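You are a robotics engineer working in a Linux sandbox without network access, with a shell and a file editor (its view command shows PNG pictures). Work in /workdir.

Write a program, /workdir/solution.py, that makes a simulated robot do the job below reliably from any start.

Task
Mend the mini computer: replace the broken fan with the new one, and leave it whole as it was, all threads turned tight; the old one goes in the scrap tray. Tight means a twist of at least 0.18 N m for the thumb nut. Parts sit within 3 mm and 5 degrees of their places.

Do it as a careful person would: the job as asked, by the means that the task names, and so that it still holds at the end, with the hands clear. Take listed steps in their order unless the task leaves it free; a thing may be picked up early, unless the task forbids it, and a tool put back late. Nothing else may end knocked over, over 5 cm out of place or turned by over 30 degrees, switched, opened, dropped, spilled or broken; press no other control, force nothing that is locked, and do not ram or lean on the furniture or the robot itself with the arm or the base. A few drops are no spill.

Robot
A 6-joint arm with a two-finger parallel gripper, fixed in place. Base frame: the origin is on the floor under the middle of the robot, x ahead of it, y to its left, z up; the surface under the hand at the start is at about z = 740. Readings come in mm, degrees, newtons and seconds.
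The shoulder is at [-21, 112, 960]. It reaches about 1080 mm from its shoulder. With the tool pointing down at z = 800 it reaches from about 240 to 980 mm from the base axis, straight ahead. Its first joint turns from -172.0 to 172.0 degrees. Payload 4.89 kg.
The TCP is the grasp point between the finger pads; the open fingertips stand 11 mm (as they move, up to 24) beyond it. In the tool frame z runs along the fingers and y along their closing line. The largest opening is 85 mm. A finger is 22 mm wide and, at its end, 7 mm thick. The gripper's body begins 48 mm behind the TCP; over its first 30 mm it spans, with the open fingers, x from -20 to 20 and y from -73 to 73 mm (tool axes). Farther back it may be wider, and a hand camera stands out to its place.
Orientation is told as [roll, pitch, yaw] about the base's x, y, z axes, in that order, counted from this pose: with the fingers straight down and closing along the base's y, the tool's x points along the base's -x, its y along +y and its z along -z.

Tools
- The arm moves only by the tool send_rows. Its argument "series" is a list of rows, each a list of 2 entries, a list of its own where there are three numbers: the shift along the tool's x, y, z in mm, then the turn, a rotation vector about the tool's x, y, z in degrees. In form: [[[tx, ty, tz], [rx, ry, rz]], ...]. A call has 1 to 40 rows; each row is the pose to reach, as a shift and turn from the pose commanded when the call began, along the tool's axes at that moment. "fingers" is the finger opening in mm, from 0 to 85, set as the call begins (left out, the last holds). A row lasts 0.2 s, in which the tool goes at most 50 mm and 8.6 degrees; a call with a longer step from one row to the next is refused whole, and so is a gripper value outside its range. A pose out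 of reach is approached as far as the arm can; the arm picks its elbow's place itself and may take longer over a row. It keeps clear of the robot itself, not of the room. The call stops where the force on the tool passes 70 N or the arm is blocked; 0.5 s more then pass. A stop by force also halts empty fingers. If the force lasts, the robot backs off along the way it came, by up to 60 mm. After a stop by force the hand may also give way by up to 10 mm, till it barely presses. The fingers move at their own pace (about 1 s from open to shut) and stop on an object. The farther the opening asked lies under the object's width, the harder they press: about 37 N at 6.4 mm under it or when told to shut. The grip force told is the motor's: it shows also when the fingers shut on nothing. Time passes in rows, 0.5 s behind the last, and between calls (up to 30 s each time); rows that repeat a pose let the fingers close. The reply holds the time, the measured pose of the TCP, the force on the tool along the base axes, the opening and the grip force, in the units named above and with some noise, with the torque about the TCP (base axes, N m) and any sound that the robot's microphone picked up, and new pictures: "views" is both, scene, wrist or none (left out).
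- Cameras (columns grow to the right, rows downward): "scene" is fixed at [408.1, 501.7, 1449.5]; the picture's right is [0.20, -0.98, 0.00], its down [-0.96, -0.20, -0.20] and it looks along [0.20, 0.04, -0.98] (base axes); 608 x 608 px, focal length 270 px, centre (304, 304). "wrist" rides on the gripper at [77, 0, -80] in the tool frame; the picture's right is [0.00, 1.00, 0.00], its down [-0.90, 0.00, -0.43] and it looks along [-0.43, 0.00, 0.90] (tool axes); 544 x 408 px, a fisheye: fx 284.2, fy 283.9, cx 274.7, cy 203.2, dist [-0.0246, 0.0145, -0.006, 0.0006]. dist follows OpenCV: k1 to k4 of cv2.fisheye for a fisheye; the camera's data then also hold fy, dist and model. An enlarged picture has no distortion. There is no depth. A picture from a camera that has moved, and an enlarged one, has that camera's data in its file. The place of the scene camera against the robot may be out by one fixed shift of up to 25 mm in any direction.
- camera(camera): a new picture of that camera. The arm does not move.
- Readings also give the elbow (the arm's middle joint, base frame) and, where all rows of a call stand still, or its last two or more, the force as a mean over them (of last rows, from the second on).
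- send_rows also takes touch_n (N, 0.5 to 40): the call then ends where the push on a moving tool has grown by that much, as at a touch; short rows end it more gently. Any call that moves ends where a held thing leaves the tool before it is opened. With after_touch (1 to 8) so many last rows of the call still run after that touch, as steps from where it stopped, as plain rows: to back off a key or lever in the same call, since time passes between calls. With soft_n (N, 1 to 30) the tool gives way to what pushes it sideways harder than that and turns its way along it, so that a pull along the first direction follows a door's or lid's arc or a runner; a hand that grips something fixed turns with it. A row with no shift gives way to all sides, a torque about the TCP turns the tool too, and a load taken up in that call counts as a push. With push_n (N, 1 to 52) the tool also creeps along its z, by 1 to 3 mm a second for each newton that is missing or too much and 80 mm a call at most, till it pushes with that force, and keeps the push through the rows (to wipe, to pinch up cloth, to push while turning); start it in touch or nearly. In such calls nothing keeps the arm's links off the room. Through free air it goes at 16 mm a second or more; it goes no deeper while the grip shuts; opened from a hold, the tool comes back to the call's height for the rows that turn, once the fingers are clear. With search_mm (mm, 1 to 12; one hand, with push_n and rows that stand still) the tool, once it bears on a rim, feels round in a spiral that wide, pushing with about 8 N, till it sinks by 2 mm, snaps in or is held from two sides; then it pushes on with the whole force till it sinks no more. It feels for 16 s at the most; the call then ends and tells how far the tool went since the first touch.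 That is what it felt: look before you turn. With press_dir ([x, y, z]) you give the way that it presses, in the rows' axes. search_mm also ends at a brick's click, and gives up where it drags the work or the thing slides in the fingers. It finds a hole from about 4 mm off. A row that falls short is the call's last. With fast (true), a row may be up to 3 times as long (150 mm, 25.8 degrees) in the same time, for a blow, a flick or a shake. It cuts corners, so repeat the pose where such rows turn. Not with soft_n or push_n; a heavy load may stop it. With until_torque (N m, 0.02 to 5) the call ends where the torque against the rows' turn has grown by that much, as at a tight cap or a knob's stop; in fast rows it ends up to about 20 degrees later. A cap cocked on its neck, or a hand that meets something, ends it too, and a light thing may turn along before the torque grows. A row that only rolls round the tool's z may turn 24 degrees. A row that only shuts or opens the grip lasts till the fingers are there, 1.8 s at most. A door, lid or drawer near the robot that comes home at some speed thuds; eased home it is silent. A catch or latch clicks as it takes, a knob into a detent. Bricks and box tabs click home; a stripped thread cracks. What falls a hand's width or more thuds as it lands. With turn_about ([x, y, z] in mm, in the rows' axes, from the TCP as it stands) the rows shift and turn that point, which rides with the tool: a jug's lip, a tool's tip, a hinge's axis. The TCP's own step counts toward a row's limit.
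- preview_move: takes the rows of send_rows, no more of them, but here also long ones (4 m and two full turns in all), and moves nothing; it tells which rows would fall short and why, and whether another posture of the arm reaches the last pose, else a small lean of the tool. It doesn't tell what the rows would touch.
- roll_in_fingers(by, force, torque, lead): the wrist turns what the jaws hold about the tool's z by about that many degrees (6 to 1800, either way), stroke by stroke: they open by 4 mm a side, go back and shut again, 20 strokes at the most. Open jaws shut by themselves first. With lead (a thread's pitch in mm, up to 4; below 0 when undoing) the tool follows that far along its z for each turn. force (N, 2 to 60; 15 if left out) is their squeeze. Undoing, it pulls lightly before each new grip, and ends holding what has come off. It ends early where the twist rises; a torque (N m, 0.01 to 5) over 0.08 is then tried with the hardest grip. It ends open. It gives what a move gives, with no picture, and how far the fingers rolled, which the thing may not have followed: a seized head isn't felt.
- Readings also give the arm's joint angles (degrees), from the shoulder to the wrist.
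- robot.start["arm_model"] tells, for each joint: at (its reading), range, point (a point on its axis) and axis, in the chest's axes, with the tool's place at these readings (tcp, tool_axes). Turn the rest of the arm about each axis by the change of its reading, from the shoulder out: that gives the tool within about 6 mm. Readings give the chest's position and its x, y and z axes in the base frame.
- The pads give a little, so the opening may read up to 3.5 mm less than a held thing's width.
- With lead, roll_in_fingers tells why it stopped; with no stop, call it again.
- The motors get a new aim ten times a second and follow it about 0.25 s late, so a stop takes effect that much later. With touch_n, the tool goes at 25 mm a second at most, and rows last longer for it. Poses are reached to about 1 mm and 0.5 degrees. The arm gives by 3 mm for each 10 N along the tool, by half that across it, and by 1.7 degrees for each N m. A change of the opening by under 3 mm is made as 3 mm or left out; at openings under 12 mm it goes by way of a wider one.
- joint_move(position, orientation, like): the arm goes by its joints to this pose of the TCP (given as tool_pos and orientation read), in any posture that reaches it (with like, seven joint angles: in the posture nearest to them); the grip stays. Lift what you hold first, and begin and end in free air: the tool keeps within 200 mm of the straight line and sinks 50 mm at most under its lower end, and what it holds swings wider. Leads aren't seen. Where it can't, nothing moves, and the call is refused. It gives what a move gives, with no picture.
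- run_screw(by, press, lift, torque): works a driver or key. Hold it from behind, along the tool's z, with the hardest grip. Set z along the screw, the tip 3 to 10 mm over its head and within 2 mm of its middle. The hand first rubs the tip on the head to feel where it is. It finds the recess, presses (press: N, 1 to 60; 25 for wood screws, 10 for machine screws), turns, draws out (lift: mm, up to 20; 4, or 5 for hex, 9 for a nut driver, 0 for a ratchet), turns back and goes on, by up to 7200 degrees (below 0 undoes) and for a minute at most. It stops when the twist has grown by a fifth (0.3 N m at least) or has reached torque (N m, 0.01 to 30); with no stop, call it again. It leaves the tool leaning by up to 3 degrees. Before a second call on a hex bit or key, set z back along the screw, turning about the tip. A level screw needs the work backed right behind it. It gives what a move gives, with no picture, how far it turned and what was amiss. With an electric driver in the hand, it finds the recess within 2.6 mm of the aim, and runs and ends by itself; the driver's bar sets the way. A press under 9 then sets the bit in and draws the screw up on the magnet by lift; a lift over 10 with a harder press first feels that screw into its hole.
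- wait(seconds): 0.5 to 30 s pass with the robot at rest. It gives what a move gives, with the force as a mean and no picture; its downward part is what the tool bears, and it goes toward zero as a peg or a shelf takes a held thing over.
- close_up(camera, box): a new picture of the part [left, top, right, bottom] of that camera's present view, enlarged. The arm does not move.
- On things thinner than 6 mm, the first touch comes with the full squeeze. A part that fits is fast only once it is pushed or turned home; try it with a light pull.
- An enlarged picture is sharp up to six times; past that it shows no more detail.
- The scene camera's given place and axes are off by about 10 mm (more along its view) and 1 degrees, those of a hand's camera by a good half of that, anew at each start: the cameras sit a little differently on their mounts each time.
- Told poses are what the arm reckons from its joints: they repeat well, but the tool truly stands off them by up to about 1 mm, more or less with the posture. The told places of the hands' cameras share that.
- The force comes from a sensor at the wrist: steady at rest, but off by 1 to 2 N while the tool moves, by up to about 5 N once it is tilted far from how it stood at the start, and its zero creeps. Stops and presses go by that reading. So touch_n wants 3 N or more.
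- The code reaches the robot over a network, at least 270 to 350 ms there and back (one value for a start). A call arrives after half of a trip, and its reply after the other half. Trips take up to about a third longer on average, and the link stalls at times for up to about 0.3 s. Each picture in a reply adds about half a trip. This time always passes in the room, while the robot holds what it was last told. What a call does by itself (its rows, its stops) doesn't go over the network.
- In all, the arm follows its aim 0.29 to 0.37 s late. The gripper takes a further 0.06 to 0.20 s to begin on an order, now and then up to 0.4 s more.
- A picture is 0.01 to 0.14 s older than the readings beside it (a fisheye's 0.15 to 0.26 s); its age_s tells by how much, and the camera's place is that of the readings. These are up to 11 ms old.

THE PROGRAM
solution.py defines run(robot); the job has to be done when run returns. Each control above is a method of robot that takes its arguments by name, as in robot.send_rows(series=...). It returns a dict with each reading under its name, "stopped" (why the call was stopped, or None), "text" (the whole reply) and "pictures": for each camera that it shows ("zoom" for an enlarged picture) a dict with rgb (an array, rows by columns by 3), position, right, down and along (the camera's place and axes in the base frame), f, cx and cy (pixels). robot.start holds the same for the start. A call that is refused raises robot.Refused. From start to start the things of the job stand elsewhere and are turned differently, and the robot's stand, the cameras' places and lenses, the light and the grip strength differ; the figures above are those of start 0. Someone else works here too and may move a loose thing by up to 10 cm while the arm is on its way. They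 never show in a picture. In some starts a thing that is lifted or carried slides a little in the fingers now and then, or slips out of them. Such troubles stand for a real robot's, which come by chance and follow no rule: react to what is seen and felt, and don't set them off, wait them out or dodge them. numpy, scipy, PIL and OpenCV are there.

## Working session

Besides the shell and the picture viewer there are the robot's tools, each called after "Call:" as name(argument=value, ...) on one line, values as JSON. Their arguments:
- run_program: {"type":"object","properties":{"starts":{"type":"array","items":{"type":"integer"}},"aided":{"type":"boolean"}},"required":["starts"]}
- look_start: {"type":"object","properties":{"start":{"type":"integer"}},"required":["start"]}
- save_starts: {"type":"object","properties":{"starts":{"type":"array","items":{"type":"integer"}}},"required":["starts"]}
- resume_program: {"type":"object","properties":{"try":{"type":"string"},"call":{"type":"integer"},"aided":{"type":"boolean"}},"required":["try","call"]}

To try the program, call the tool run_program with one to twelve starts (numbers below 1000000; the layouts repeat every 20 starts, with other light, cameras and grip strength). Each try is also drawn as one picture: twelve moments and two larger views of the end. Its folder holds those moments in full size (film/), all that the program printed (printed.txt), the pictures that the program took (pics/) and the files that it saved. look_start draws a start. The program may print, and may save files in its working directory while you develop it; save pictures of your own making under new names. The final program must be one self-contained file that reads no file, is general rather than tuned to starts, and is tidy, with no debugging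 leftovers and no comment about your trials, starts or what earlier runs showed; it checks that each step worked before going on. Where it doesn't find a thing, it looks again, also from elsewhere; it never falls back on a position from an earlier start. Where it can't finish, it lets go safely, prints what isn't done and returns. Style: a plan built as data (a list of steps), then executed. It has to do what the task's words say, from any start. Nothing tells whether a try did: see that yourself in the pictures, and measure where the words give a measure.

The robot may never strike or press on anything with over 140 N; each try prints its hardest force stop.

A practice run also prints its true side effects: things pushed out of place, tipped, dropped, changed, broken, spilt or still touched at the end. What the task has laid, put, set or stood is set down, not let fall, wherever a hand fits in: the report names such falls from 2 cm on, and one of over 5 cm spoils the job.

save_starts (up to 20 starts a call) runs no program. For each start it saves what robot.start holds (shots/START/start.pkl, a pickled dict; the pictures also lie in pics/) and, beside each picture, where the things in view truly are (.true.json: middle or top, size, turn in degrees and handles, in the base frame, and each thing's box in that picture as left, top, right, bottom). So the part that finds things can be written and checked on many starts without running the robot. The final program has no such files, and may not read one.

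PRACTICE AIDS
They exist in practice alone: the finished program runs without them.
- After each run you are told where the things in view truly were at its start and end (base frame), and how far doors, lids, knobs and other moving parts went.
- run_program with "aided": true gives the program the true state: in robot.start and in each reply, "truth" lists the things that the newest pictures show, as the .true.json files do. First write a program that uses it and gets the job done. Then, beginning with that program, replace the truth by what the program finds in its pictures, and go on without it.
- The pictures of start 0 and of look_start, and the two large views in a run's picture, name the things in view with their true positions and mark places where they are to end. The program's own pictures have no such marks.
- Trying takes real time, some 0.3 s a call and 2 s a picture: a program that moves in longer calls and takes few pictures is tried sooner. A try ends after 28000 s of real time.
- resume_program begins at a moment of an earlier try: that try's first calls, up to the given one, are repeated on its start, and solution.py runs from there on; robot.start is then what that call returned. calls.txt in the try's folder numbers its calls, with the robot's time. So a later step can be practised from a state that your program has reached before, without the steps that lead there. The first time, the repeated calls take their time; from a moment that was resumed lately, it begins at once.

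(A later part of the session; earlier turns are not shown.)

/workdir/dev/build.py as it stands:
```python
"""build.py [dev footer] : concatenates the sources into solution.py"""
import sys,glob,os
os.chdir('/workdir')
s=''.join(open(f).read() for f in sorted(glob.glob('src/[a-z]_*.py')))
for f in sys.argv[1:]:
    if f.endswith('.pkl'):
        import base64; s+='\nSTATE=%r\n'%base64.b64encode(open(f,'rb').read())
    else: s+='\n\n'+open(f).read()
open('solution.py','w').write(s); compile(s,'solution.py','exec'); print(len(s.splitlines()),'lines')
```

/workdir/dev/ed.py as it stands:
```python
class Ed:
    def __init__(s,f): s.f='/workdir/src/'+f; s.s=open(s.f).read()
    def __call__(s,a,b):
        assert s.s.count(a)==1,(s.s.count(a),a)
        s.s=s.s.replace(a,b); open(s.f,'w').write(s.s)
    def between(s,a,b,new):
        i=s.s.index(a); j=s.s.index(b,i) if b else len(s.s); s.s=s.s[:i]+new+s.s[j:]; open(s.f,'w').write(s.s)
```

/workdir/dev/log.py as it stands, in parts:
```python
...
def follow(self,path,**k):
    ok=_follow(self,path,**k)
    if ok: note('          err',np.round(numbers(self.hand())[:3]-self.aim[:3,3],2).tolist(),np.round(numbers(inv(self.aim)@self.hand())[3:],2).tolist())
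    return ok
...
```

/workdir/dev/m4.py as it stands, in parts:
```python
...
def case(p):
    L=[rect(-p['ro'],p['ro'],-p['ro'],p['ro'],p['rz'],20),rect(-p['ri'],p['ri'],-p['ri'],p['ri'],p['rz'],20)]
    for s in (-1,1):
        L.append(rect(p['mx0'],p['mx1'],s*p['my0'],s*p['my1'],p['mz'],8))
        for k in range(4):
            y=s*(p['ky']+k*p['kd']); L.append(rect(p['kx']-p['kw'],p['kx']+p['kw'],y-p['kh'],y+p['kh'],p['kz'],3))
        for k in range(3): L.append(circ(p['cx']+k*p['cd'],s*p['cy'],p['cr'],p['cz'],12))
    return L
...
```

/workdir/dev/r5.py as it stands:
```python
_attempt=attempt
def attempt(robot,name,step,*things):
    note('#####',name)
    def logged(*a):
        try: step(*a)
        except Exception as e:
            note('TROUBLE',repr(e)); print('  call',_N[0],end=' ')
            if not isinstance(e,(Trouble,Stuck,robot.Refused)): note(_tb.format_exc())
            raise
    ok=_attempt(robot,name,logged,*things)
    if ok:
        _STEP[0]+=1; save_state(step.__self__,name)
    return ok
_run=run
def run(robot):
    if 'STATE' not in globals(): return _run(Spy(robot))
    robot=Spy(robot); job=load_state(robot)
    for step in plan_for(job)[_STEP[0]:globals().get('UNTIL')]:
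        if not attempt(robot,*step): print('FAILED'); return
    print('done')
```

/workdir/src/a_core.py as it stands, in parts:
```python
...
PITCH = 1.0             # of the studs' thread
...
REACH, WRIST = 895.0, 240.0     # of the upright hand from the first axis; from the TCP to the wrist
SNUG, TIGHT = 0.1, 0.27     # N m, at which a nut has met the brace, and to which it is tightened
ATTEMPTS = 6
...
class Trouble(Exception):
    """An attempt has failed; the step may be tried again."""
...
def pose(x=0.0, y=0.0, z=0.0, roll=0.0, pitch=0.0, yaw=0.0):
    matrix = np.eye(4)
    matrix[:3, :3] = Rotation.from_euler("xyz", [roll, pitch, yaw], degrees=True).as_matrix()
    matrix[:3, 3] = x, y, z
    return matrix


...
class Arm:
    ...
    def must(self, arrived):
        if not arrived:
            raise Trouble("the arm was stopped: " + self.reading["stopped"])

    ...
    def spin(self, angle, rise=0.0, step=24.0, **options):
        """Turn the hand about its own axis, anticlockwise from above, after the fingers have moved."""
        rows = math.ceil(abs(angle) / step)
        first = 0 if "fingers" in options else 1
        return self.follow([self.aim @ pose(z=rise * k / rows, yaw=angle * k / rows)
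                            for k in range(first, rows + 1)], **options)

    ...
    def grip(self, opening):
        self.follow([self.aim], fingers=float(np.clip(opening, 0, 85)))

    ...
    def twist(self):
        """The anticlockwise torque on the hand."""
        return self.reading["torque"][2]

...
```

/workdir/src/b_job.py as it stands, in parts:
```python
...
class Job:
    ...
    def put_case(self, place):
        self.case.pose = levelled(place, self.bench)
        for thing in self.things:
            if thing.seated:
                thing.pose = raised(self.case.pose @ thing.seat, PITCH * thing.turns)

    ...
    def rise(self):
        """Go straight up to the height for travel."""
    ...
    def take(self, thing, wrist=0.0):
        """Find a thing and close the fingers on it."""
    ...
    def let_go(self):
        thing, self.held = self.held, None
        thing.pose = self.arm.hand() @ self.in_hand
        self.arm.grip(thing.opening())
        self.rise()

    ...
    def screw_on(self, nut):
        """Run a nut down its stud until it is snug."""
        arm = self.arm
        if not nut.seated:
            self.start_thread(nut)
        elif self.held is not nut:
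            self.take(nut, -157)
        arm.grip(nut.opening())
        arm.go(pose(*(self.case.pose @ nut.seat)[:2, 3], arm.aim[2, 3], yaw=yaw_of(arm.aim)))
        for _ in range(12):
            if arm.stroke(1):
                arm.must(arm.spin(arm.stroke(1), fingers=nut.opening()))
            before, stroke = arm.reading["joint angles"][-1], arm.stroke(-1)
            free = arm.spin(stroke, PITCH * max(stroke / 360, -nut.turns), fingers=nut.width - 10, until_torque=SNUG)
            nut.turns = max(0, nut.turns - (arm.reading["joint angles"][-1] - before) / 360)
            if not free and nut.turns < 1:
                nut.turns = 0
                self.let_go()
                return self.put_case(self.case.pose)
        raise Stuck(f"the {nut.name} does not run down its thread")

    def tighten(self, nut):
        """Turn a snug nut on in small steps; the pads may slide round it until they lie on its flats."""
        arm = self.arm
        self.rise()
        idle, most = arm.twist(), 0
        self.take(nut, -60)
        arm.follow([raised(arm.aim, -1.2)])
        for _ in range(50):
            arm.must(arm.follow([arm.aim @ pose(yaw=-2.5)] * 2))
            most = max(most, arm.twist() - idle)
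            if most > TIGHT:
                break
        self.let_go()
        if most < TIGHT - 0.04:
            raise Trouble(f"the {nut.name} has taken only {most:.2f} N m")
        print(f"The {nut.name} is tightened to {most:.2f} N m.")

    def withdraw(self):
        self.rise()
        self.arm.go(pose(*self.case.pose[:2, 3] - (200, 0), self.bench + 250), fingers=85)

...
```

```bash
cd /workdir && cat runs/018_start0/printed.txt | cut -c1-200
```

```text
open 319 [637.9, 182.4, 822.2] [-0.1, 0.1, 64.9] [0.3, -0.1, 0.6] [-0.02, 0.03, 0.02] 35.2 0.0 61.9 
shut 320 [637.9, 182.4, 822.2] [-0.1, 0.1, 64.9] [0.5, -0.7, 0.3] [-0.06, -0.06, 0.01] 24.0 36.7 61.9 
turn 321 [637.9, 182.4, 822.2] [0.0, 0.1, 63.0] [-0.7, 0.8, 1.5] [-0.09, 0.05, 0.35] 24.0 36.7 59.4 
turn 322 [637.9, 182.3, 822.2] [0.0, 0.1, 60.2] [-0.4, 0.6, 1.4] [0.03, 0.09, 0.35] 24.0 36.7 56.9 
turn 323 [638.0, 182.3, 822.2] [0.0, 0.1, 58.1] [1.3, -0.6, 0.4] [0.1, 0.15, 0.29] 24.0 37.2 54.4 
turn 324 [638.0, 182.3, 822.2] [0.1, 0.1, 55.5] [0.3, 0.4, 0.5] [0.04, 0.0, 0.43] 24.4 36.7 51.9 
[('thumb nut', [635.0, 367.0, 747.0], 75.0), ('thumb nut', [637.0, 182.0, 803.0], -146.0), ('open comp', [638.0, 250.0, 772.0], -90.0)]
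turn 326 [638.0, 182.3, 822.2] [0.1, 0.1, 53.1] [2.1, -0.5, 0.4] [-0.14, 0.16, 0.42] 24.4 36.5 49.4 
turn 327 [638.0, 182.3, 822.2] [0.0, 0.1, 50.5] [1.5, -1.0, 0.4] [0.08, 0.19, 0.38] 24.4 36.9 46.9 
turn 328 [638.0, 182.3, 822.1] [0.1, 0.1, 48.0] [1.3, -0.3, 0.8] [-0.13, 0.05, 0.51] 24.4 36.6 44.4 
turn 329 [638.0, 182.3, 822.1] [0.1, 0.1, 45.5] [0.6, -0.4, 0.4] [0.16, 0.09, 0.35] 24.4 37.8 41.9 
[('thumb nut', [635.0, 367.0, 747.0], 75.0), ('thumb nut', [637.0, 182.0, 803.0], -154.0), ('open comp', [638.0, 250.0, 772.0], -90.0)]
turn 331 [638.1, 182.3, 822.1] [0.0, 0.2, 43.2] [0.0, 0.8, 0.7] [-0.22, -0.07, 0.52] 24.4 36.7 39.4 
turn 332 [638.1, 182.3, 822.1] [0.1, 0.2, 40.6] [0.4, 1.2, 0.6] [-0.09, 0.01, 0.47] 24.8 37.3 36.9 
turn 333 [638.2, 182.3, 822.0] [0.0, 0.2, 38.0] [0.4, -0.7, 0.3] [0.02, 0.09, 0.48] 25.2 36.7 34.4 
turn 334 [638.2, 182.3, 822.0] [0.0, 0.2, 35.4] [0.9, -0.2, 0.8] [-0.15, 0.04, 0.43] 25.2 36.6 31.9 
[('thumb nut', [635.0, 367.0, 747.0], 75.0), ('thumb nut', [637.0, 182.0, 803.0], -158.0), ('open comp', [638.0, 250.0, 772.0], -90.0)]
open 336 [638.2, 182.3, 821.9] [0.1, 0.2, 34.6] [0.1, 0.3, 0.3] [-0.05, 0.04, 0.02] 35.2 0.0 31.9 
[('thumb nut', [635.0, 367.0, 747.0], 75.0), ('thumb nut', [637.0, 182.0, 803.0], -158.0), ('open comp', [638.0, 250.0, 772.0], -90.0)]
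```

```bash
cd /workdir && cat > /tmp/e1.py <<'EOF'
import sys; sys.path.insert(0,'/workdir/dev')
from ed import Ed
c=Ed('a_core.py'); c('SNUG, TIGHT = 0.1, 0.27 ','SNUG, TIGHT = 0.1, 0.3 ')
e=Ed('b_job.py')
e('''            free = arm.spin(stroke, PITCH * max(stroke / 360, -nut.turns), fingers=nut.width - 10, until_torque=SNUG)
''','''            free = arm.spin(stroke, PITCH * max(stroke / 360, -nut.turns), 24 if nut.turns > 1.2 else 12,
                            fingers=nut.width - 10, until_torque=SNUG)
''')
e.between('    def tighten(','    def withdraw','''    def tighten(self, nut):
        """Turn a snug nut on in small steps; the pads may slide round it until they lie on its flats."""
        arm = self.arm
        self.rise()
        idle, twists, most = arm.twist(), [0, 0], 0
        self.take(nut, -60)
        arm.grip(0)
        while most < TIGHT and len(twists) < 50:
            arm.must(arm.follow([arm.aim @ pose(yaw=-2.5)] * 2))
            twists.append(arm.twist() - idle)
            most = max(most, np.mean(twists[-3:]))
        self.let_go()
        self.put_case(self.case.pose)
        if most < 0.8 * TIGHT:
            raise Trouble(f"the {nut.name} has taken only {most:.2f} N m")
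        print(f"The {nut.name} is tightened to {most:.2f} N m.")

''')
EOF
python3 /tmp/e1.py; python3 dev/build.py dev/log.py dev/r5.py
```

```text
1212 lines
```

Call:
run_program(starts=[1,2,3,4], aided=true)

```text
start 1: the program ran to its end; ended at 526 s after 236 calls; force stops 0; side effects: none; picture: runs/019_start1/film.png
truly, at the start (base frame, mm): new fan middle [576.0, 396.0, 747.0], turned -157.0 degrees; drive caddy middle [738.0, 250.0, 783.0], turned -90.0 degrees; red brace middle [738.0, 250.0, 792.0], turned -90.0 degrees; blue air duct middle [761.0, 250.0, 767.0], turned -90.0 degrees; thumb nut middle [738.0, 318.0, 803.0], turned -90.0 degrees; thumb nut middle [738.0, 182.0, 803.0], turned -90.0 degrees; scrap tray top [808.0, 480.0, 744.0], turned -90.0 degrees; open computer case middle [738.0, 250.0, 772.0], turned -90.0 degrees
truly, at the end (base frame, mm): new fan middle [576.0, 396.0, 747.0], turned -157.0 degrees; drive caddy middle [784.0, 7.0, 746.0], turned -180.0 degrees; red brace middle [603.0, 248.0, 744.0], turned -90.0 degrees; blue air duct middle [760.0, 103.0, 749.0], turned -90.0 degrees; thumb nut middle [735.0, 368.0, 747.0], turned -105.0 degrees; thumb nut middle [657.0, 37.0, 747.0], turned 165.0 degrees; broken fan middle [733.0, 287.0, 764.0], turned -96.0 degrees; scrap tray top [808.0, 480.0, 744.0], turned -90.0 degrees; open computer case middle [738.0, 250.0, 772.0], turned -90.0 degrees; mini computer leaflet middle [1004.0, 275.0, 873.0], turned -90.0 degrees; new display panel middle [728.0, -205.0, 765.0], turned 0.0 degrees; scrap tray middle [808.0, 480.0, 755.0], turned -90.0 degrees
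  call 12 Trying to find the computer: the computer is not to be seen.
  call 181 Trying to put the broken fan in the scrap tray: the arm was stopped: stopped in row 4: the held thing left the tool; the commanded pose is now the measured one.
  call 181 Trying to put the broken fan in the scrap tray: the broken fan has slipped out of the fingers.
  call 185 Trying to put the broken fan in the scrap tray: the broken fan was not where it had been.
  call 202 Trying to put the broken fan in the scrap tray: the broken fan was not where it had been.
  call 221 Trying to put the broken fan in the scrap tray: the broken fan was not where it had been.
  call 236 Trying to put the broken fan in the scrap tray: the broken fan was not where it had been.
Not done: put the broken fan in the scrap tray; fit the new fan; fit the air duct; fit the drive caddy; fit the brace; screw on the right thumb nut; screw on the left thumb nut; tighten the right thumb nut; tighten the left thumb nut; take the hand away.

start 2: the program ran to its end; ended at 887 s after 411 calls; force stops 0; side effects: none; picture: runs/019_start2/film.png
truly, at the start (base frame, mm): new fan middle [732.0, 200.0, 747.0], turned -163.0 degrees; drive caddy middle [688.0, 350.0, 783.0], turned -90.0 degrees; red brace middle [688.0, 350.0, 792.0], turned -90.0 degrees; blue air duct middle [711.0, 350.0, 767.0], turned -90.0 degrees; thumb nut middle [688.0, 418.0, 803.0], turned -90.0 degrees; thumb nut middle [688.0, 282.0, 803.0], turned -90.0 degrees; scrap tray top [530.0, 556.0, 744.0], turned 34.0 degrees; new display panel middle [678.0, -105.0, 765.0], turned 0.0 degrees
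truly, at the end (base frame, mm): drive caddy middle [688.0, 350.0, 783.0], turned -90.0 degrees; red brace middle [687.0, 351.0, 792.0], turned -90.0 degrees; blue air duct middle [710.0, 351.0, 767.0], turned -90.0 degrees; thumb nut middle [687.0, 419.0, 803.0], turned 99.0 degrees; thumb nut middle [687.0, 283.0, 803.0], turned -13.0 degrees; broken fan middle [531.0, 557.0, 751.0], turned 34.0 degrees; scrap tray top [530.0, 556.0, 744.0], turned 34.0 degrees; open computer case middle [687.0, 351.0, 772.0], turned -90.0 degrees; scrap tray middle [530.0, 556.0, 755.0], turned 34.0 degrees; mini computer leaflet middle [909.0, 294.0, 873.0], turned -88.0 degrees
  call 177 Trying to fit the new fan: the new fan has slipped out of the fingers.
The right thumb nut is tightened to 0.31 N m.
The left thumb nut is tightened to 0.32 N m.
The computer is mended.

start 3: the program ran to its end; ended at 924 s after 429 calls; force stops 0; side effects: none; picture: runs/019_start3/film.png
truly, at the start (base frame, mm): new fan middle [650.0, 489.0, 747.0], turned 70.0 degrees; drive caddy middle [738.0, 300.0, 783.0], turned -90.0 degrees; red brace middle [738.0, 300.0, 792.0], turned -90.0 degrees; blue air duct middle [761.0, 300.0, 767.0], turned -90.0 degrees; thumb nut middle [738.0, 368.0, 803.0], turned -90.0 degrees; thumb nut middle [738.0, 232.0, 803.0], turned -90.0 degrees; scrap tray top [808.0, 530.0, 744.0], turned -90.0 degrees
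truly, at the end (base frame, mm): drive caddy middle [738.0, 301.0, 783.0], turned -89.0 degrees; red brace middle [738.0, 301.0, 792.0], turned -90.0 degrees; blue air duct middle [760.0, 300.0, 767.0], turned -90.0 degrees; thumb nut middle [737.0, 368.0, 803.0], turned -18.0 degrees; thumb nut middle [738.0, 232.0, 803.0], turned -81.0 degrees; broken fan middle [810.0, 532.0, 751.0], turned -90.0 degrees; scrap tray top [808.0, 530.0, 744.0], turned -90.0 degrees; open computer case middle [738.0, 300.0, 772.0], turned -90.0 degrees; scrap tray middle [808.0, 530.0, 755.0], turned -90.0 degrees
  call 116 Trying to take off the brace: the arm was stopped: stopped in row 7: the held thing left the tool; the commanded pose is now the measured one.
  call 116 Trying to take off the brace: the brace has slipped out of the fingers.
  call 121 Trying to take off the brace: the brace was not where it had been.
  call 198 Trying to fit the new fan: the fingers have not closed on the new fan.
  call 204 Trying to fit the new fan: the new fan was not where it had been.
  call 343 Trying to screw on the left thumb nut: the computer is not where it was.
The right thumb nut is tightened to 0.32 N m.
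The left thumb nut is tightened to 0.32 N m.
The computer is mended.

start 4: the program ran to its end; ended at 857 s after 400 calls; force stops 0; side effects: none; picture: runs/019_start4/film.png
truly, at the start (base frame, mm): new fan middle [647.0, 373.0, 747.0], turned 57.0 degrees; drive caddy middle [738.0, 200.0, 783.0], turned -90.0 degrees; red brace middle [738.0, 200.0, 792.0], turned -90.0 degrees; blue air duct middle [761.0, 200.0, 767.0], turned -90.0 degrees; thumb nut middle [738.0, 268.0, 803.0], turned -90.0 degrees; thumb nut middle [738.0, 132.0, 803.0], turned -90.0 degrees; scrap tray top [808.0, 430.0, 744.0], turned -90.0 degrees
truly, at the end (base frame, mm): drive caddy middle [738.0, 201.0, 783.0], turned -90.0 degrees; red brace middle [738.0, 201.0, 792.0], turned -90.0 degrees; blue air duct middle [760.0, 200.0, 767.0], turned -90.0 degrees; thumb nut middle [737.0, 268.0, 803.0], turned 161.0 degrees; thumb nut middle [738.0, 132.0, 803.0], turned 95.0 degrees; broken fan middle [808.0, 431.0, 751.0], turned -90.0 degrees; scrap tray top [808.0, 430.0, 744.0], turned -90.0 degrees; open computer case middle [737.0, 200.0, 772.0], turned -90.0 degrees; scrap tray middle [808.0, 430.0, 755.0], turned -90.0 degrees
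The right thumb nut is tightened to 0.31 N m.
The left thumb nut is tightened to 0.30 N m.
The computer is mended.
```

```bash
cd /workdir && cat > dev/lg.sh <<'EOF'
#!/bin/bash
# lg.sh run from to
awk -v a=$2 -v b=$3 '/^ *[0-9]+ t/{n=$1} n>=a && n<=b' /workdir/runs/$1/log.txt | grep -v "^ *err" | sed "s/'series'/n/; s/'camera': 'wrist', //; s/ -> pNone.*//; s/send_rows//" | cut -c1-${4:-215}
EOF
chmod +x dev/lg.sh; dev/lg.sh 019_start1 1 16; echo ......; dev/lg.sh 019_start1 170 190
```

```text
   1 t2.0  {n: 6, 'fingers': 85, 'end': [-90.5, -11.7, 65.8, -0.1, 0.0, 0.0]} -> p[600.3, 249.7, 1019.7] o[-0.1, 0.0, 0.0] F[0.1, 0.6, -0.5] T[-0.11, 0.02, 0.01] w85.1 g0.1 j11.8 
   2 tNone camera {'camera': 'wrist'}
        true new fan (576.0, 396.0, 747.0) -157.0 0
        true drive caddy (738.0, 250.0, 783.0) -90.0 0
        true red brace (738.0, 250.0, 792.0) -90.0 0
        true blue air duct (761.0, 250.0, 767.0) -90.0 0
        true thumb nut (738.0, 318.0, 803.0) -90.0 0
        true thumb nut (738.0, 182.0, 803.0) -90.0 0
        true open computer case (738.0, 250.0, 772.0) -90.0 0
        true scrap tray (808.0, 480.0, 755.0) -90.0 0
        true mini computer leaflet (992.0, 283.0, 873.0) -89.0 0
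      refine whole [730.83, 248.07, 739.99, -0.0, 0.0, -0.05] 0.54 hand: [130.53, -1.14, -279.71, 0.1, 0.0, -0.05]
      refine whole [720.32, 249.76, 740.0, -0.0, -0.0, 175.49] 0.35 hand: [120.02, 0.55, -279.7, -0.1, -0.01, 175.49]
      refine whole [729.83, 241.57, 740.0, 0.0, 0.0, 3.04] 0.42 hand: [129.53, -7.64, -279.71, 0.1, -0.0, 3.04]
      refine whole [650.95, 245.97, 740.0, -0.0, -0.0, -178.64] 0.27 hand: [50.65, -3.24, -279.71, -0.1, 0.0, -178.64]
      refine whole [709.02, 245.42, 740.0, -0.0, 0.0, -179.78] 0.34 hand: [108.72, -3.79, -279.71, -0.1, 0.0, -179.78]
      refine whole [730.83, 260.26, 740.0, 0.0, 0.0, 1.49] 0.39 hand: [130.53, 11.04, -279.68, 0.1, 0.0, 1.49]
   3 t6.1  {n: 10, 'fingers': 85, 'end': [0.0, -250.0, 0.0, 0.0, 0.0, -0.0]} -> p[599.9, 0.1, 1019.7] o[0.0, 0.0, 0.0] F[0.1, 0.8, -0.7] T[-0.12, 0.03, 0.0] w85.1 g0.1 j-14.4 
   4 tNone camera {'camera': 'wrist'}
        true new display panel (728.0, -205.0, 765.0) 0.0 0
      refine whole [584.66, -180.79, 740.0, -0.0, -0.0, 166.66] 0.1 hand: [-15.24, -180.89, -279.7, -0.0, -0.0, 166.66]
      refine whole [595.16, -183.68, 740.0, -0.0, -0.0, 175.23] 0.14 hand: [-4.74, -183.78, -279.7, -0.0, -0.0, 175.23]
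      refine whole [672.71, -189.06, 740.0, 0.0, 0.0, 2.47] 0.16 hand: [72.81, -189.16, -279.7, 0.0, 0.0, 2.47]
      refine whole [574.04, -178.9, 740.0, -0.0, -0.0, 168.06] 0.12 hand: [-25.86, -179.0, -279.7, -0.0, -0.0, 168.06]
      refine whole [566.57, -192.2, 740.0, -0.0, 0.0, -179.45] 0.14 hand: [-33.33, -192.3, -279.7, -0.0, 0.0, -179.45]
      refine whole [586.27, -197.27, 740.0, 0.0, 0.0, 179.36] 0.16 hand: [-13.63, -197.37, -279.7, 0.0, 0.0, 179.36]
   5 t11.3  {n: 16, 'fingers': 85, 'end': [50.0, 480.0, 0.0, 0.0, 0.0, 0.0]} -> p[549.8, 480.1, 1019.8] o[-0.1, 0.0, 0.0] F[0.8, -0.3, -0.6] T[0.03, 0.12, 0.01] w85.1 g0.1 j33.2 
   6 tNone camera {'camera': 'wrist'}
      refine whole [644.38, 274.93, 740.0, -0.0, -0.0, 178.62] 0.29 hand: [94.58, -204.68, -280.16, -0.1, -0.0, 178.62]
      refine whole [602.16, 281.24, 740.0, -0.0, -0.0, 166.62] 0.2 hand: [52.36, -198.37, -280.15, -0.1, -0.02, 166.62]
      refine whole [715.65, 445.12, 740.0, -0.0, 0.0, -179.12] 0.18 hand: [165.85, -34.49, -279.86, -0.1, 0.0, -179.12]
      refine whole [609.91, 276.62, 740.0, -0.0, -0.0, -4.02] 0.19 hand: [60.11, -202.99, -280.15, 0.1, 0.01, -4.02]
      refine whole [691.0, 444.77, 740.0, -0.0, -0.0, -178.86] 0.16 hand: [141.2, -34.84, -279.86, -0.1, 0.0, -178.86]
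      refine whole [709.46, 280.01, 740.0, 0.0, -0.0, 16.81] 0.31 hand: [159.66, -199.6, -280.15, 0.1, -0.03, 16.81]
   7 t17.6  {n: 22, 'fingers': 85, 'end': [-50.0, -730.0, 0.0, 0.0, 0.0, -0.0]} -> p[600.2, -249.8, 1019.8] o[0.0, 0.0, 0.0] F[0.6, 0.0, -0.5] T[-0.01, 0.11, 0.01] w85.1 g0.3 j-37.9 
   8 tNone camera {'camera': 'wrist'}
      refine whole [674.23, -374.05, 740.0, 0.0, -0.0, 94.54] 0.24 hand: [74.03, -124.25, -279.8, 0.0, -0.0, 94.54]
      refine whole [676.95, -363.14, 740.0, 0.0, 0.0, 89.69] 0.26 hand: [76.75, -113.34, -279.8, 0.0, 0.0, 89.69]
      refine whole [691.2, -363.28, 740.0, 0.0, 0.0, 88.94] 0.25 hand: [91.0, -113.48, -279.8, 0.0, 0.0, 88.94]
      refine whole [650.08, -373.13, 740.0, -0.0, 0.0, 89.79] 0.24 hand: [49.88, -123.33, -279.8, -0.0, 0.0, 89.79]
      refine whole [680.85, -373.13, 740.0, -0.0, 0.0, 89.64] 0.28 hand: [80.65, -123.33, -279.8, -0.0, 0.0, 89.64]
      refine whole [669.26, -296.34, 740.0, 0.0, 0.0, -91.53] 0.19 hand: [69.06, -46.54, -279.8, 0.0, 0.0, -91.53]
   9 t23.0  {n: 17, 'fingers': 85, 'end': [200.0, 500.0, 0.0, 0.0, 0.0, -0.0]} -> p[400.1, 250.4, 1020.3] o[-0.1, 0.0, 0.0] F[0.3, 0.3, -0.7] T[-0.05, 0.06, 0.0] w85.1 g0.0 j17.9 
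  10 tNone camera {'camera': 'wrist'}
      refine whole [632.07, 247.04, 740.0, 0.0, -0.0, 179.87] 0.36 hand: [231.97, -2.87, -280.31, -0.1, -0.0, 179.87]
      refine whole [654.24, 246.21, 740.0, -0.0, 0.0, -179.63] 0.23 hand: [254.14, -3.7, -280.31, -0.1, 0.01, -179.63]
      refine whole [628.51, 253.64, 740.0, 0.0, -0.0, 176.45] 0.29 hand: [228.41, 3.73, -280.29, -0.1, -0.01, 176.45]
      refine whole [622.91, 242.87, 740.0, -0.0, 0.0, -176.9] 0.28 hand: [222.81, -7.04, -280.31, -0.1, 0.01, -176.9]
      refine whole [631.98, 239.22, 740.0, -0.0, -0.0, 179.74] 0.34 hand: [231.88, -10.69, -280.32, -0.1, -0.0, 179.74]
      refine whole [638.67, 256.3, 740.0, 0.0, 0.0, -9.17] 0.27 hand: [238.57, 6.39, -280.29, 0.1, 0.02, -9.17]
  11 t27.5  {n: 13, 'fingers': 85, 'end': [0.0, -400.0, 0.0, 0.0, 0.0, 0.0]} -> p[400.0, -150.1, 1019.3] o[0.0, 0.0, 0.0] F[0.3, 0.2, -0.3] T[-0.05, 0.05, -0.01] w85.1 g0.1 j-45.0 
  12 tNone camera {'camera': 'wrist'}
      refine whole [540.43, -200.2, 740.0, 0.0, -0.0, -176.35] 0.11 hand: [140.43, -50.1, -279.3, 0.0, -0.0, -176.35]
      refine whole [537.93, -190.57, 740.0, -0.0, 0.0, -179.95] 0.16 hand: [137.93, -40.47, -279.3, -0.0, 0.0, -179.95]
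      refine whole [552.33, -204.22, 740.0, -0.0, 0.0, -168.65] 0.1 hand: [152.33, -54.12, -279.3, -0.0, 0.0, -168.65]
      refine whole [632.48, -142.18, 740.0, -0.0, 0.0, -90.47] 0.17 hand: [232.48, 7.92, -279.3, -0.0, 0.0, -90.47]
      refine whole [535.15, -201.17, 740.0, 0.0, 0.0, -177.37] 0.16 hand: [135.15, -51.07, -279.3, 0.0, 0.0, -177.37]
      refine whole [651.25, -250.93, 740.0, 0.0, -0.0, 86.17] 0.18 hand: [251.25, -100.83, -279.3, 0.0, -0.0, 86.17]
TROUBLE Trouble('the computer is not to be seen')
  13 t32.6  {n: 15, 'fingers': 85, 'end': [-200.0, 400.0, 0.0, 0.0, 0.0, 0.0]} -> p[599.6, 250.5, 1020.4] o[-0.1, 0.0, 0.0] F[0.5, 0.1, -0.6] T[-0.03, 0.06, 0.01] w85.1 g0.1 j11.9 
  14 tNone camera {'camera': 'wrist'}
      refine whole [731.9, 248.13, 739.99, 0.0, 0.0, -0.57] 0.58 hand: [132.3, -1.88, -280.41, 0.1, 0.0, -0.57]
      refine whole [720.05, 249.73, 740.0, -0.0, -0.0, 175.72] 0.34 hand: [120.45, -0.28, -280.4, -0.1, -0.01, 175.72]
      refine whole [730.02, 242.78, 740.0, 0.0, 0.0, 3.36] 0.43 hand: [130.42, -7.23, -280.41, 0.1, -0.01, 3.36]
      refine whole [651.09, 246.5, 740.0, -0.0, -0.0, -178.85] 0.29 hand: [51.49, -3.51, -280.41, -0.1, 0.0, -178.85]
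      refine whole [709.36, 245.5, 740.0, 0.0, 0.0, 179.94] 0.31 hand: [109.76, -4.52, -280.41, -0.1, 0.0, 179.94]
      refine whole [731.23, 259.4, 740.0, 0.0, 0.0, 1.21] 0.41 hand: [131.63, 9.39, -280.39, 0.1, 0.0, 1.21]
===== find the computer state 14 mount [-77.8, -1.14, 79.1, 154.49, 0.04, 90.03] bench 740.0 case [731.9, 248.13, 740.0, 0.0, 0.0, -0.57]
##### calibrate the camera
  15 t36.1  {n: 7, 'fingers': 85, 'end': [-101.9, -1.9, 80.0, 0.0, 0.0, 0.0]} -> p[702.0, 248.1, 939.8] o[0.0, 0.0, 0.0] F[0.5, 0.9, 0.1] T[-0.13, 0.09, 0.02] w85.1 g0.1 j9.9 
  16 tNone close_up {'box': [163, 82, 390, 273]}
......
 170 t397.6  {n: 7, 'fingers': 60, 'end': [21.7, 146.9, 0.0, 0.0, 0.0, -0.3]} -> p[737.1, 249.7, 855.9] o[-0.1, 0.0, 0.1] F[-0.3, 0.5, 0.0] T[-0.05, -0.03, 0.0] w60.0 g0.0 j9.5 
 171 tNone close_up {'box': [119, 49, 436, 301]}
        true blue air duct (760.0, 103.0, 749.0) -90.0 0
      refine CASE [737.39, 249.2, 739.56, -0.0, 0.0, -0.11] 0.93 hand: [0.28, -0.29, -116.35, 0.1, 0.0, -0.21]
 172 tNone close_up {'box': [224, 142, 332, 241]}
      refine OLD_FAN [737.1, 249.17, 757.55, -0.0, 0.0, -0.05] 1.0 hand: [-0.0, -0.36, -98.35, 0.1, 0.0, -0.15]
 173 t400.6  {n: 4, 'end': [0.4, -0.1, 39.4, 0.0, 0.0, 0.0]} -> p[737.3, 249.3, 815.9] o[-0.1, 0.0, 0.2] F[0.0, 0.2, 0.0] T[-0.03, 0.02, 0.0] w60.0 g0.0 j9.4 
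 174 t401.9  {n: 2, 'end': [0.1, -0.1, 1.0, -0.1, 0.0, 0.2]} -> p[737.1, 249.2, 815.1] o[-0.1, 0.0, -0.3] F[-0.5, 0.9, 0.4] T[-0.13, -0.06, -0.01] w60.0 g0.1 j9.9 
 175 t403.2  {n: 2, 'end': [-0.0, -0.0, 1.3, -0.1, 0.0, -0.2]} -> p[737.4, 249.0, 814.4] o[-0.1, 0.0, -0.3] F[-0.2, 1.0, -0.3] T[-0.15, -0.01, 0.0] w60.0 g0.0 j9.9 
 176 t406.1  {n: 9, 'touch_n': 4, 'end': [-0.0, -0.1, 30.0, -0.0, -0.0, 0.0]} -> p[737.9, 249.0, 783.6] o[-0.1, 0.0, -0.3] F[-0.7, 0.3, 0.2] T[-0.05, -0.1, 0.0] w60.0 g0.0 j9.9 
 177 t407.7  {n: 1, 'fingers': 40.0, 'end': [0.0, 0.0, 0.0, -0.0, -0.0, 0.0]} -> p[737.9, 249.0, 784.0] o[-0.1, 0.0, 0.2] F[-0.4, 0.39, 0.4] T[-0.1, -0.05, 0.01] w50.0 g31.7 j9.4 
 178 t409.1  {n: 2, 'end': [0.0, 0.0, -3.0, -0.0, -0.0, 0.0]} -> p[737.8, 249.1, 787.0] o[-0.1, 0.0, 0.2] F[-0.2, 0.9, -0.7] T[-0.14, -0.02, 0.0] w50.0 g31.5 j9.4 
 179 t410.4  {n: 2, 'end': [0.0, 0.0, -1.5, -0.0, -0.0, 0.0]} -> p[737.8, 249.0, 787.8] o[-0.1, 0.0, 0.2] F[-0.4, 0.6, -0.9] T[-0.08, -0.05, 0.0] w50.0 g31.1 j9.4 
 180 t414.8  {n: 17, 'touch_n': 5, 'end': [0.0, 0.2, -67.3, -0.0, -0.0, 0.0]} -> p[737.2, 249.0, 855.9] o[-0.1, 0.0, 0.2] F[-0.4, 1.0, -1.4] T[-0.15, -0.06, -0.02] w50.0 g31.7 j9.4 
 181 t416.4  {n: 9, 'end': [-69.8, 228.9, 0.5, 0.1, -0.0, -0.1]} -> p[767.3, 347.4, 856.4] o[-0.4, 0.1, 0.1] F[0.2, 0.9, 0.1] T[-0.12, 0.01, -0.01] w40.1 g0.1 j16.4 stopped in row 4: the held thing left the tool; th
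TROUBLE Trouble('the arm was stopped: stopped in row 4: the held thing left the tool; the commanded pose is now the measured one')
TROUBLE Trouble('the broken fan has slipped out of the fingers')
 182 t418.2  {n: 4, 'fingers': 60, 'end': [0.6, -0.0, -0.0, 0.1, -0.0, 0.1]} -> p[767.2, 347.7, 856.4] o[-0.4, 0.1, 0.1] F[-0.3, 0.4, 0.1] T[-0.05, -0.04, -0.01] w60.0 g0.1 j16.4 
 183 tNone close_up {'box': [221, 127, 337, 233]}
        true broken fan (733.0, 287.0, 764.0) -96.0 26
      refine OLD_FAN [772.22, 360.22, 739.56, 0.0, 0.0, -0.32] 0.04 hand: [5.24, 13.33, -116.74, 0.4, -0.1, -0.42]
 184 t420.9  {n: 6, 'fingers': 85, 'end': [50.0, -0.1, -104.0, 0.0, 0.0, -0.1]} -> p[716.6, 349.0, 960.1] o[-0.4, 0.1, 0.2] F[-0.1, 0.2, -0.5] T[-0.04, -0.01, -0.01] w85.1 g0.1 j17.5 
 185 tNone camera {'camera': 'wrist'}
      refine OLD_FAN [738.12, 283.43, 739.56, -0.0, 0.0, -1.29] 0.52 hand: [21.68, -64.11, -220.95, 0.4, -0.09, -1.49]
      refine OLD_FAN [797.04, 244.57, 739.56, 0.0, 0.0, 0.0] 0.0 hand: [80.46, -103.17, -221.12, 0.4, -0.1, -0.2]
      refine OLD_FAN [793.71, 192.69, 739.56, -0.0, 0.0, -0.63] 0.46 hand: [76.95, -155.03, -221.49, 0.4, -0.09, -0.83]
      refine OLD_FAN [797.04, 255.69, 739.56, 0.0, 0.0, 0.0] 0.0 hand: [80.5, -92.05, -221.04, 0.4, -0.1, -0.2]
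      refine OLD_FAN [956.21, 349.66, 739.56, 0.0, 0.0, -28.41] 0.58 hand: [239.99, 1.36, -220.11, 0.4, 0.1, -28.61]
      refine OLD_FAN [861.6, 250.92, 739.56, -0.0, -0.0, 1.56] 0.22 hand: [145.04, -97.05, -220.97, 0.4, -0.11, 1.36]
TROUBLE Trouble('the broken fan was not where it had been')
 186 t425.6  {n: 10, 'fingers': 60, 'end': [-239.8, 2.2, 104.0, -9.5, -13.3, 28.2]} -> p[954.7, 353.8, 858.0] o[12.1, -10.6, -29.1] F[-7.6, 5.2, 3.5] T[0.03, -0.19, 0.16] w63.3 g2.1 j41.3 
 187 tNone close_up {'box': [172, 97, 307, 221]}
        true mini computer leaflet (1007.0, 275.0, 875.0) -90.0 2
      refine OLD_FAN [966.17, 351.65, 739.56, 0.0, 0.0, -19.5] 0.21 hand: [-10.91, -21.21, -116.6, -10.42, 12.26, 7.35]
 188 t428.2  {n: 7, 'fingers': 85, 'end': [24.0, -0.2, -112.9, 6.5, 9.3, -28.3]} -> p[908.6, 350.7, 953.0] o[2.4, -5.2, -1.8] F[0.4, 1.0, -0.3] T[-0.13, 0.06, -0.01] w85.1 g0.1 j15.5 
 189 tNone camera {'camera': 'wrist'}
        true mini computer leaflet (1004.0, 275.0, 873.0) -90.0 0
      refine OLD_FAN [791.36, 239.76, 739.56, 0.0, 0.0, 0.0] 0.0 hand: [-132.57, -122.94, -197.28, -2.25, 5.27, 1.59]
      refine OLD_FAN [791.36, 247.8, 739.56, 0.0, 0.0, 0.0] 0.0 hand: [-132.82, -114.91, -197.59, -2.25, 5.27, 1.59]
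      refine OLD_FAN [1053.31, 261.52, 739.56, 0.0, 0.0, -1.36] 0.4 hand: [127.49, -93.98, -222.18, -2.37, 5.21, 0.22]
      refine OLD_FAN [928.02, 243.84, 739.56, -0.0, -0.0, -19.3] 0.42 hand: [3.33, -115.09, -209.99, -3.86, 4.23, -17.75]
      refine OLD_FAN [790.02, 257.18, 739.56, 0.0, 0.0, -4.09] 0.0 hand: [-134.45, -105.57, -197.84, -2.62, 5.09, -2.52]
      refine OLD_FAN [965.97, 208.52, 739.56, -0.0, -0.0, -39.61] 0.36 hand: [42.21, -149.32, -212.09, -5.09, 2.63, -38.03]
 190 t432.4  {n: 11, 'fingers': 85, 'end': [278.0, 69.9, -19.8, 1.9, 4.5, 0.0]} -> p[631.8, 428.8, 950.7] o[0.2, -0.7, -1.7] F[0.0, 0.2, -0.1] T[-0.01, -0.01, -0.01] w85.1 g0.1 j27.8 
```

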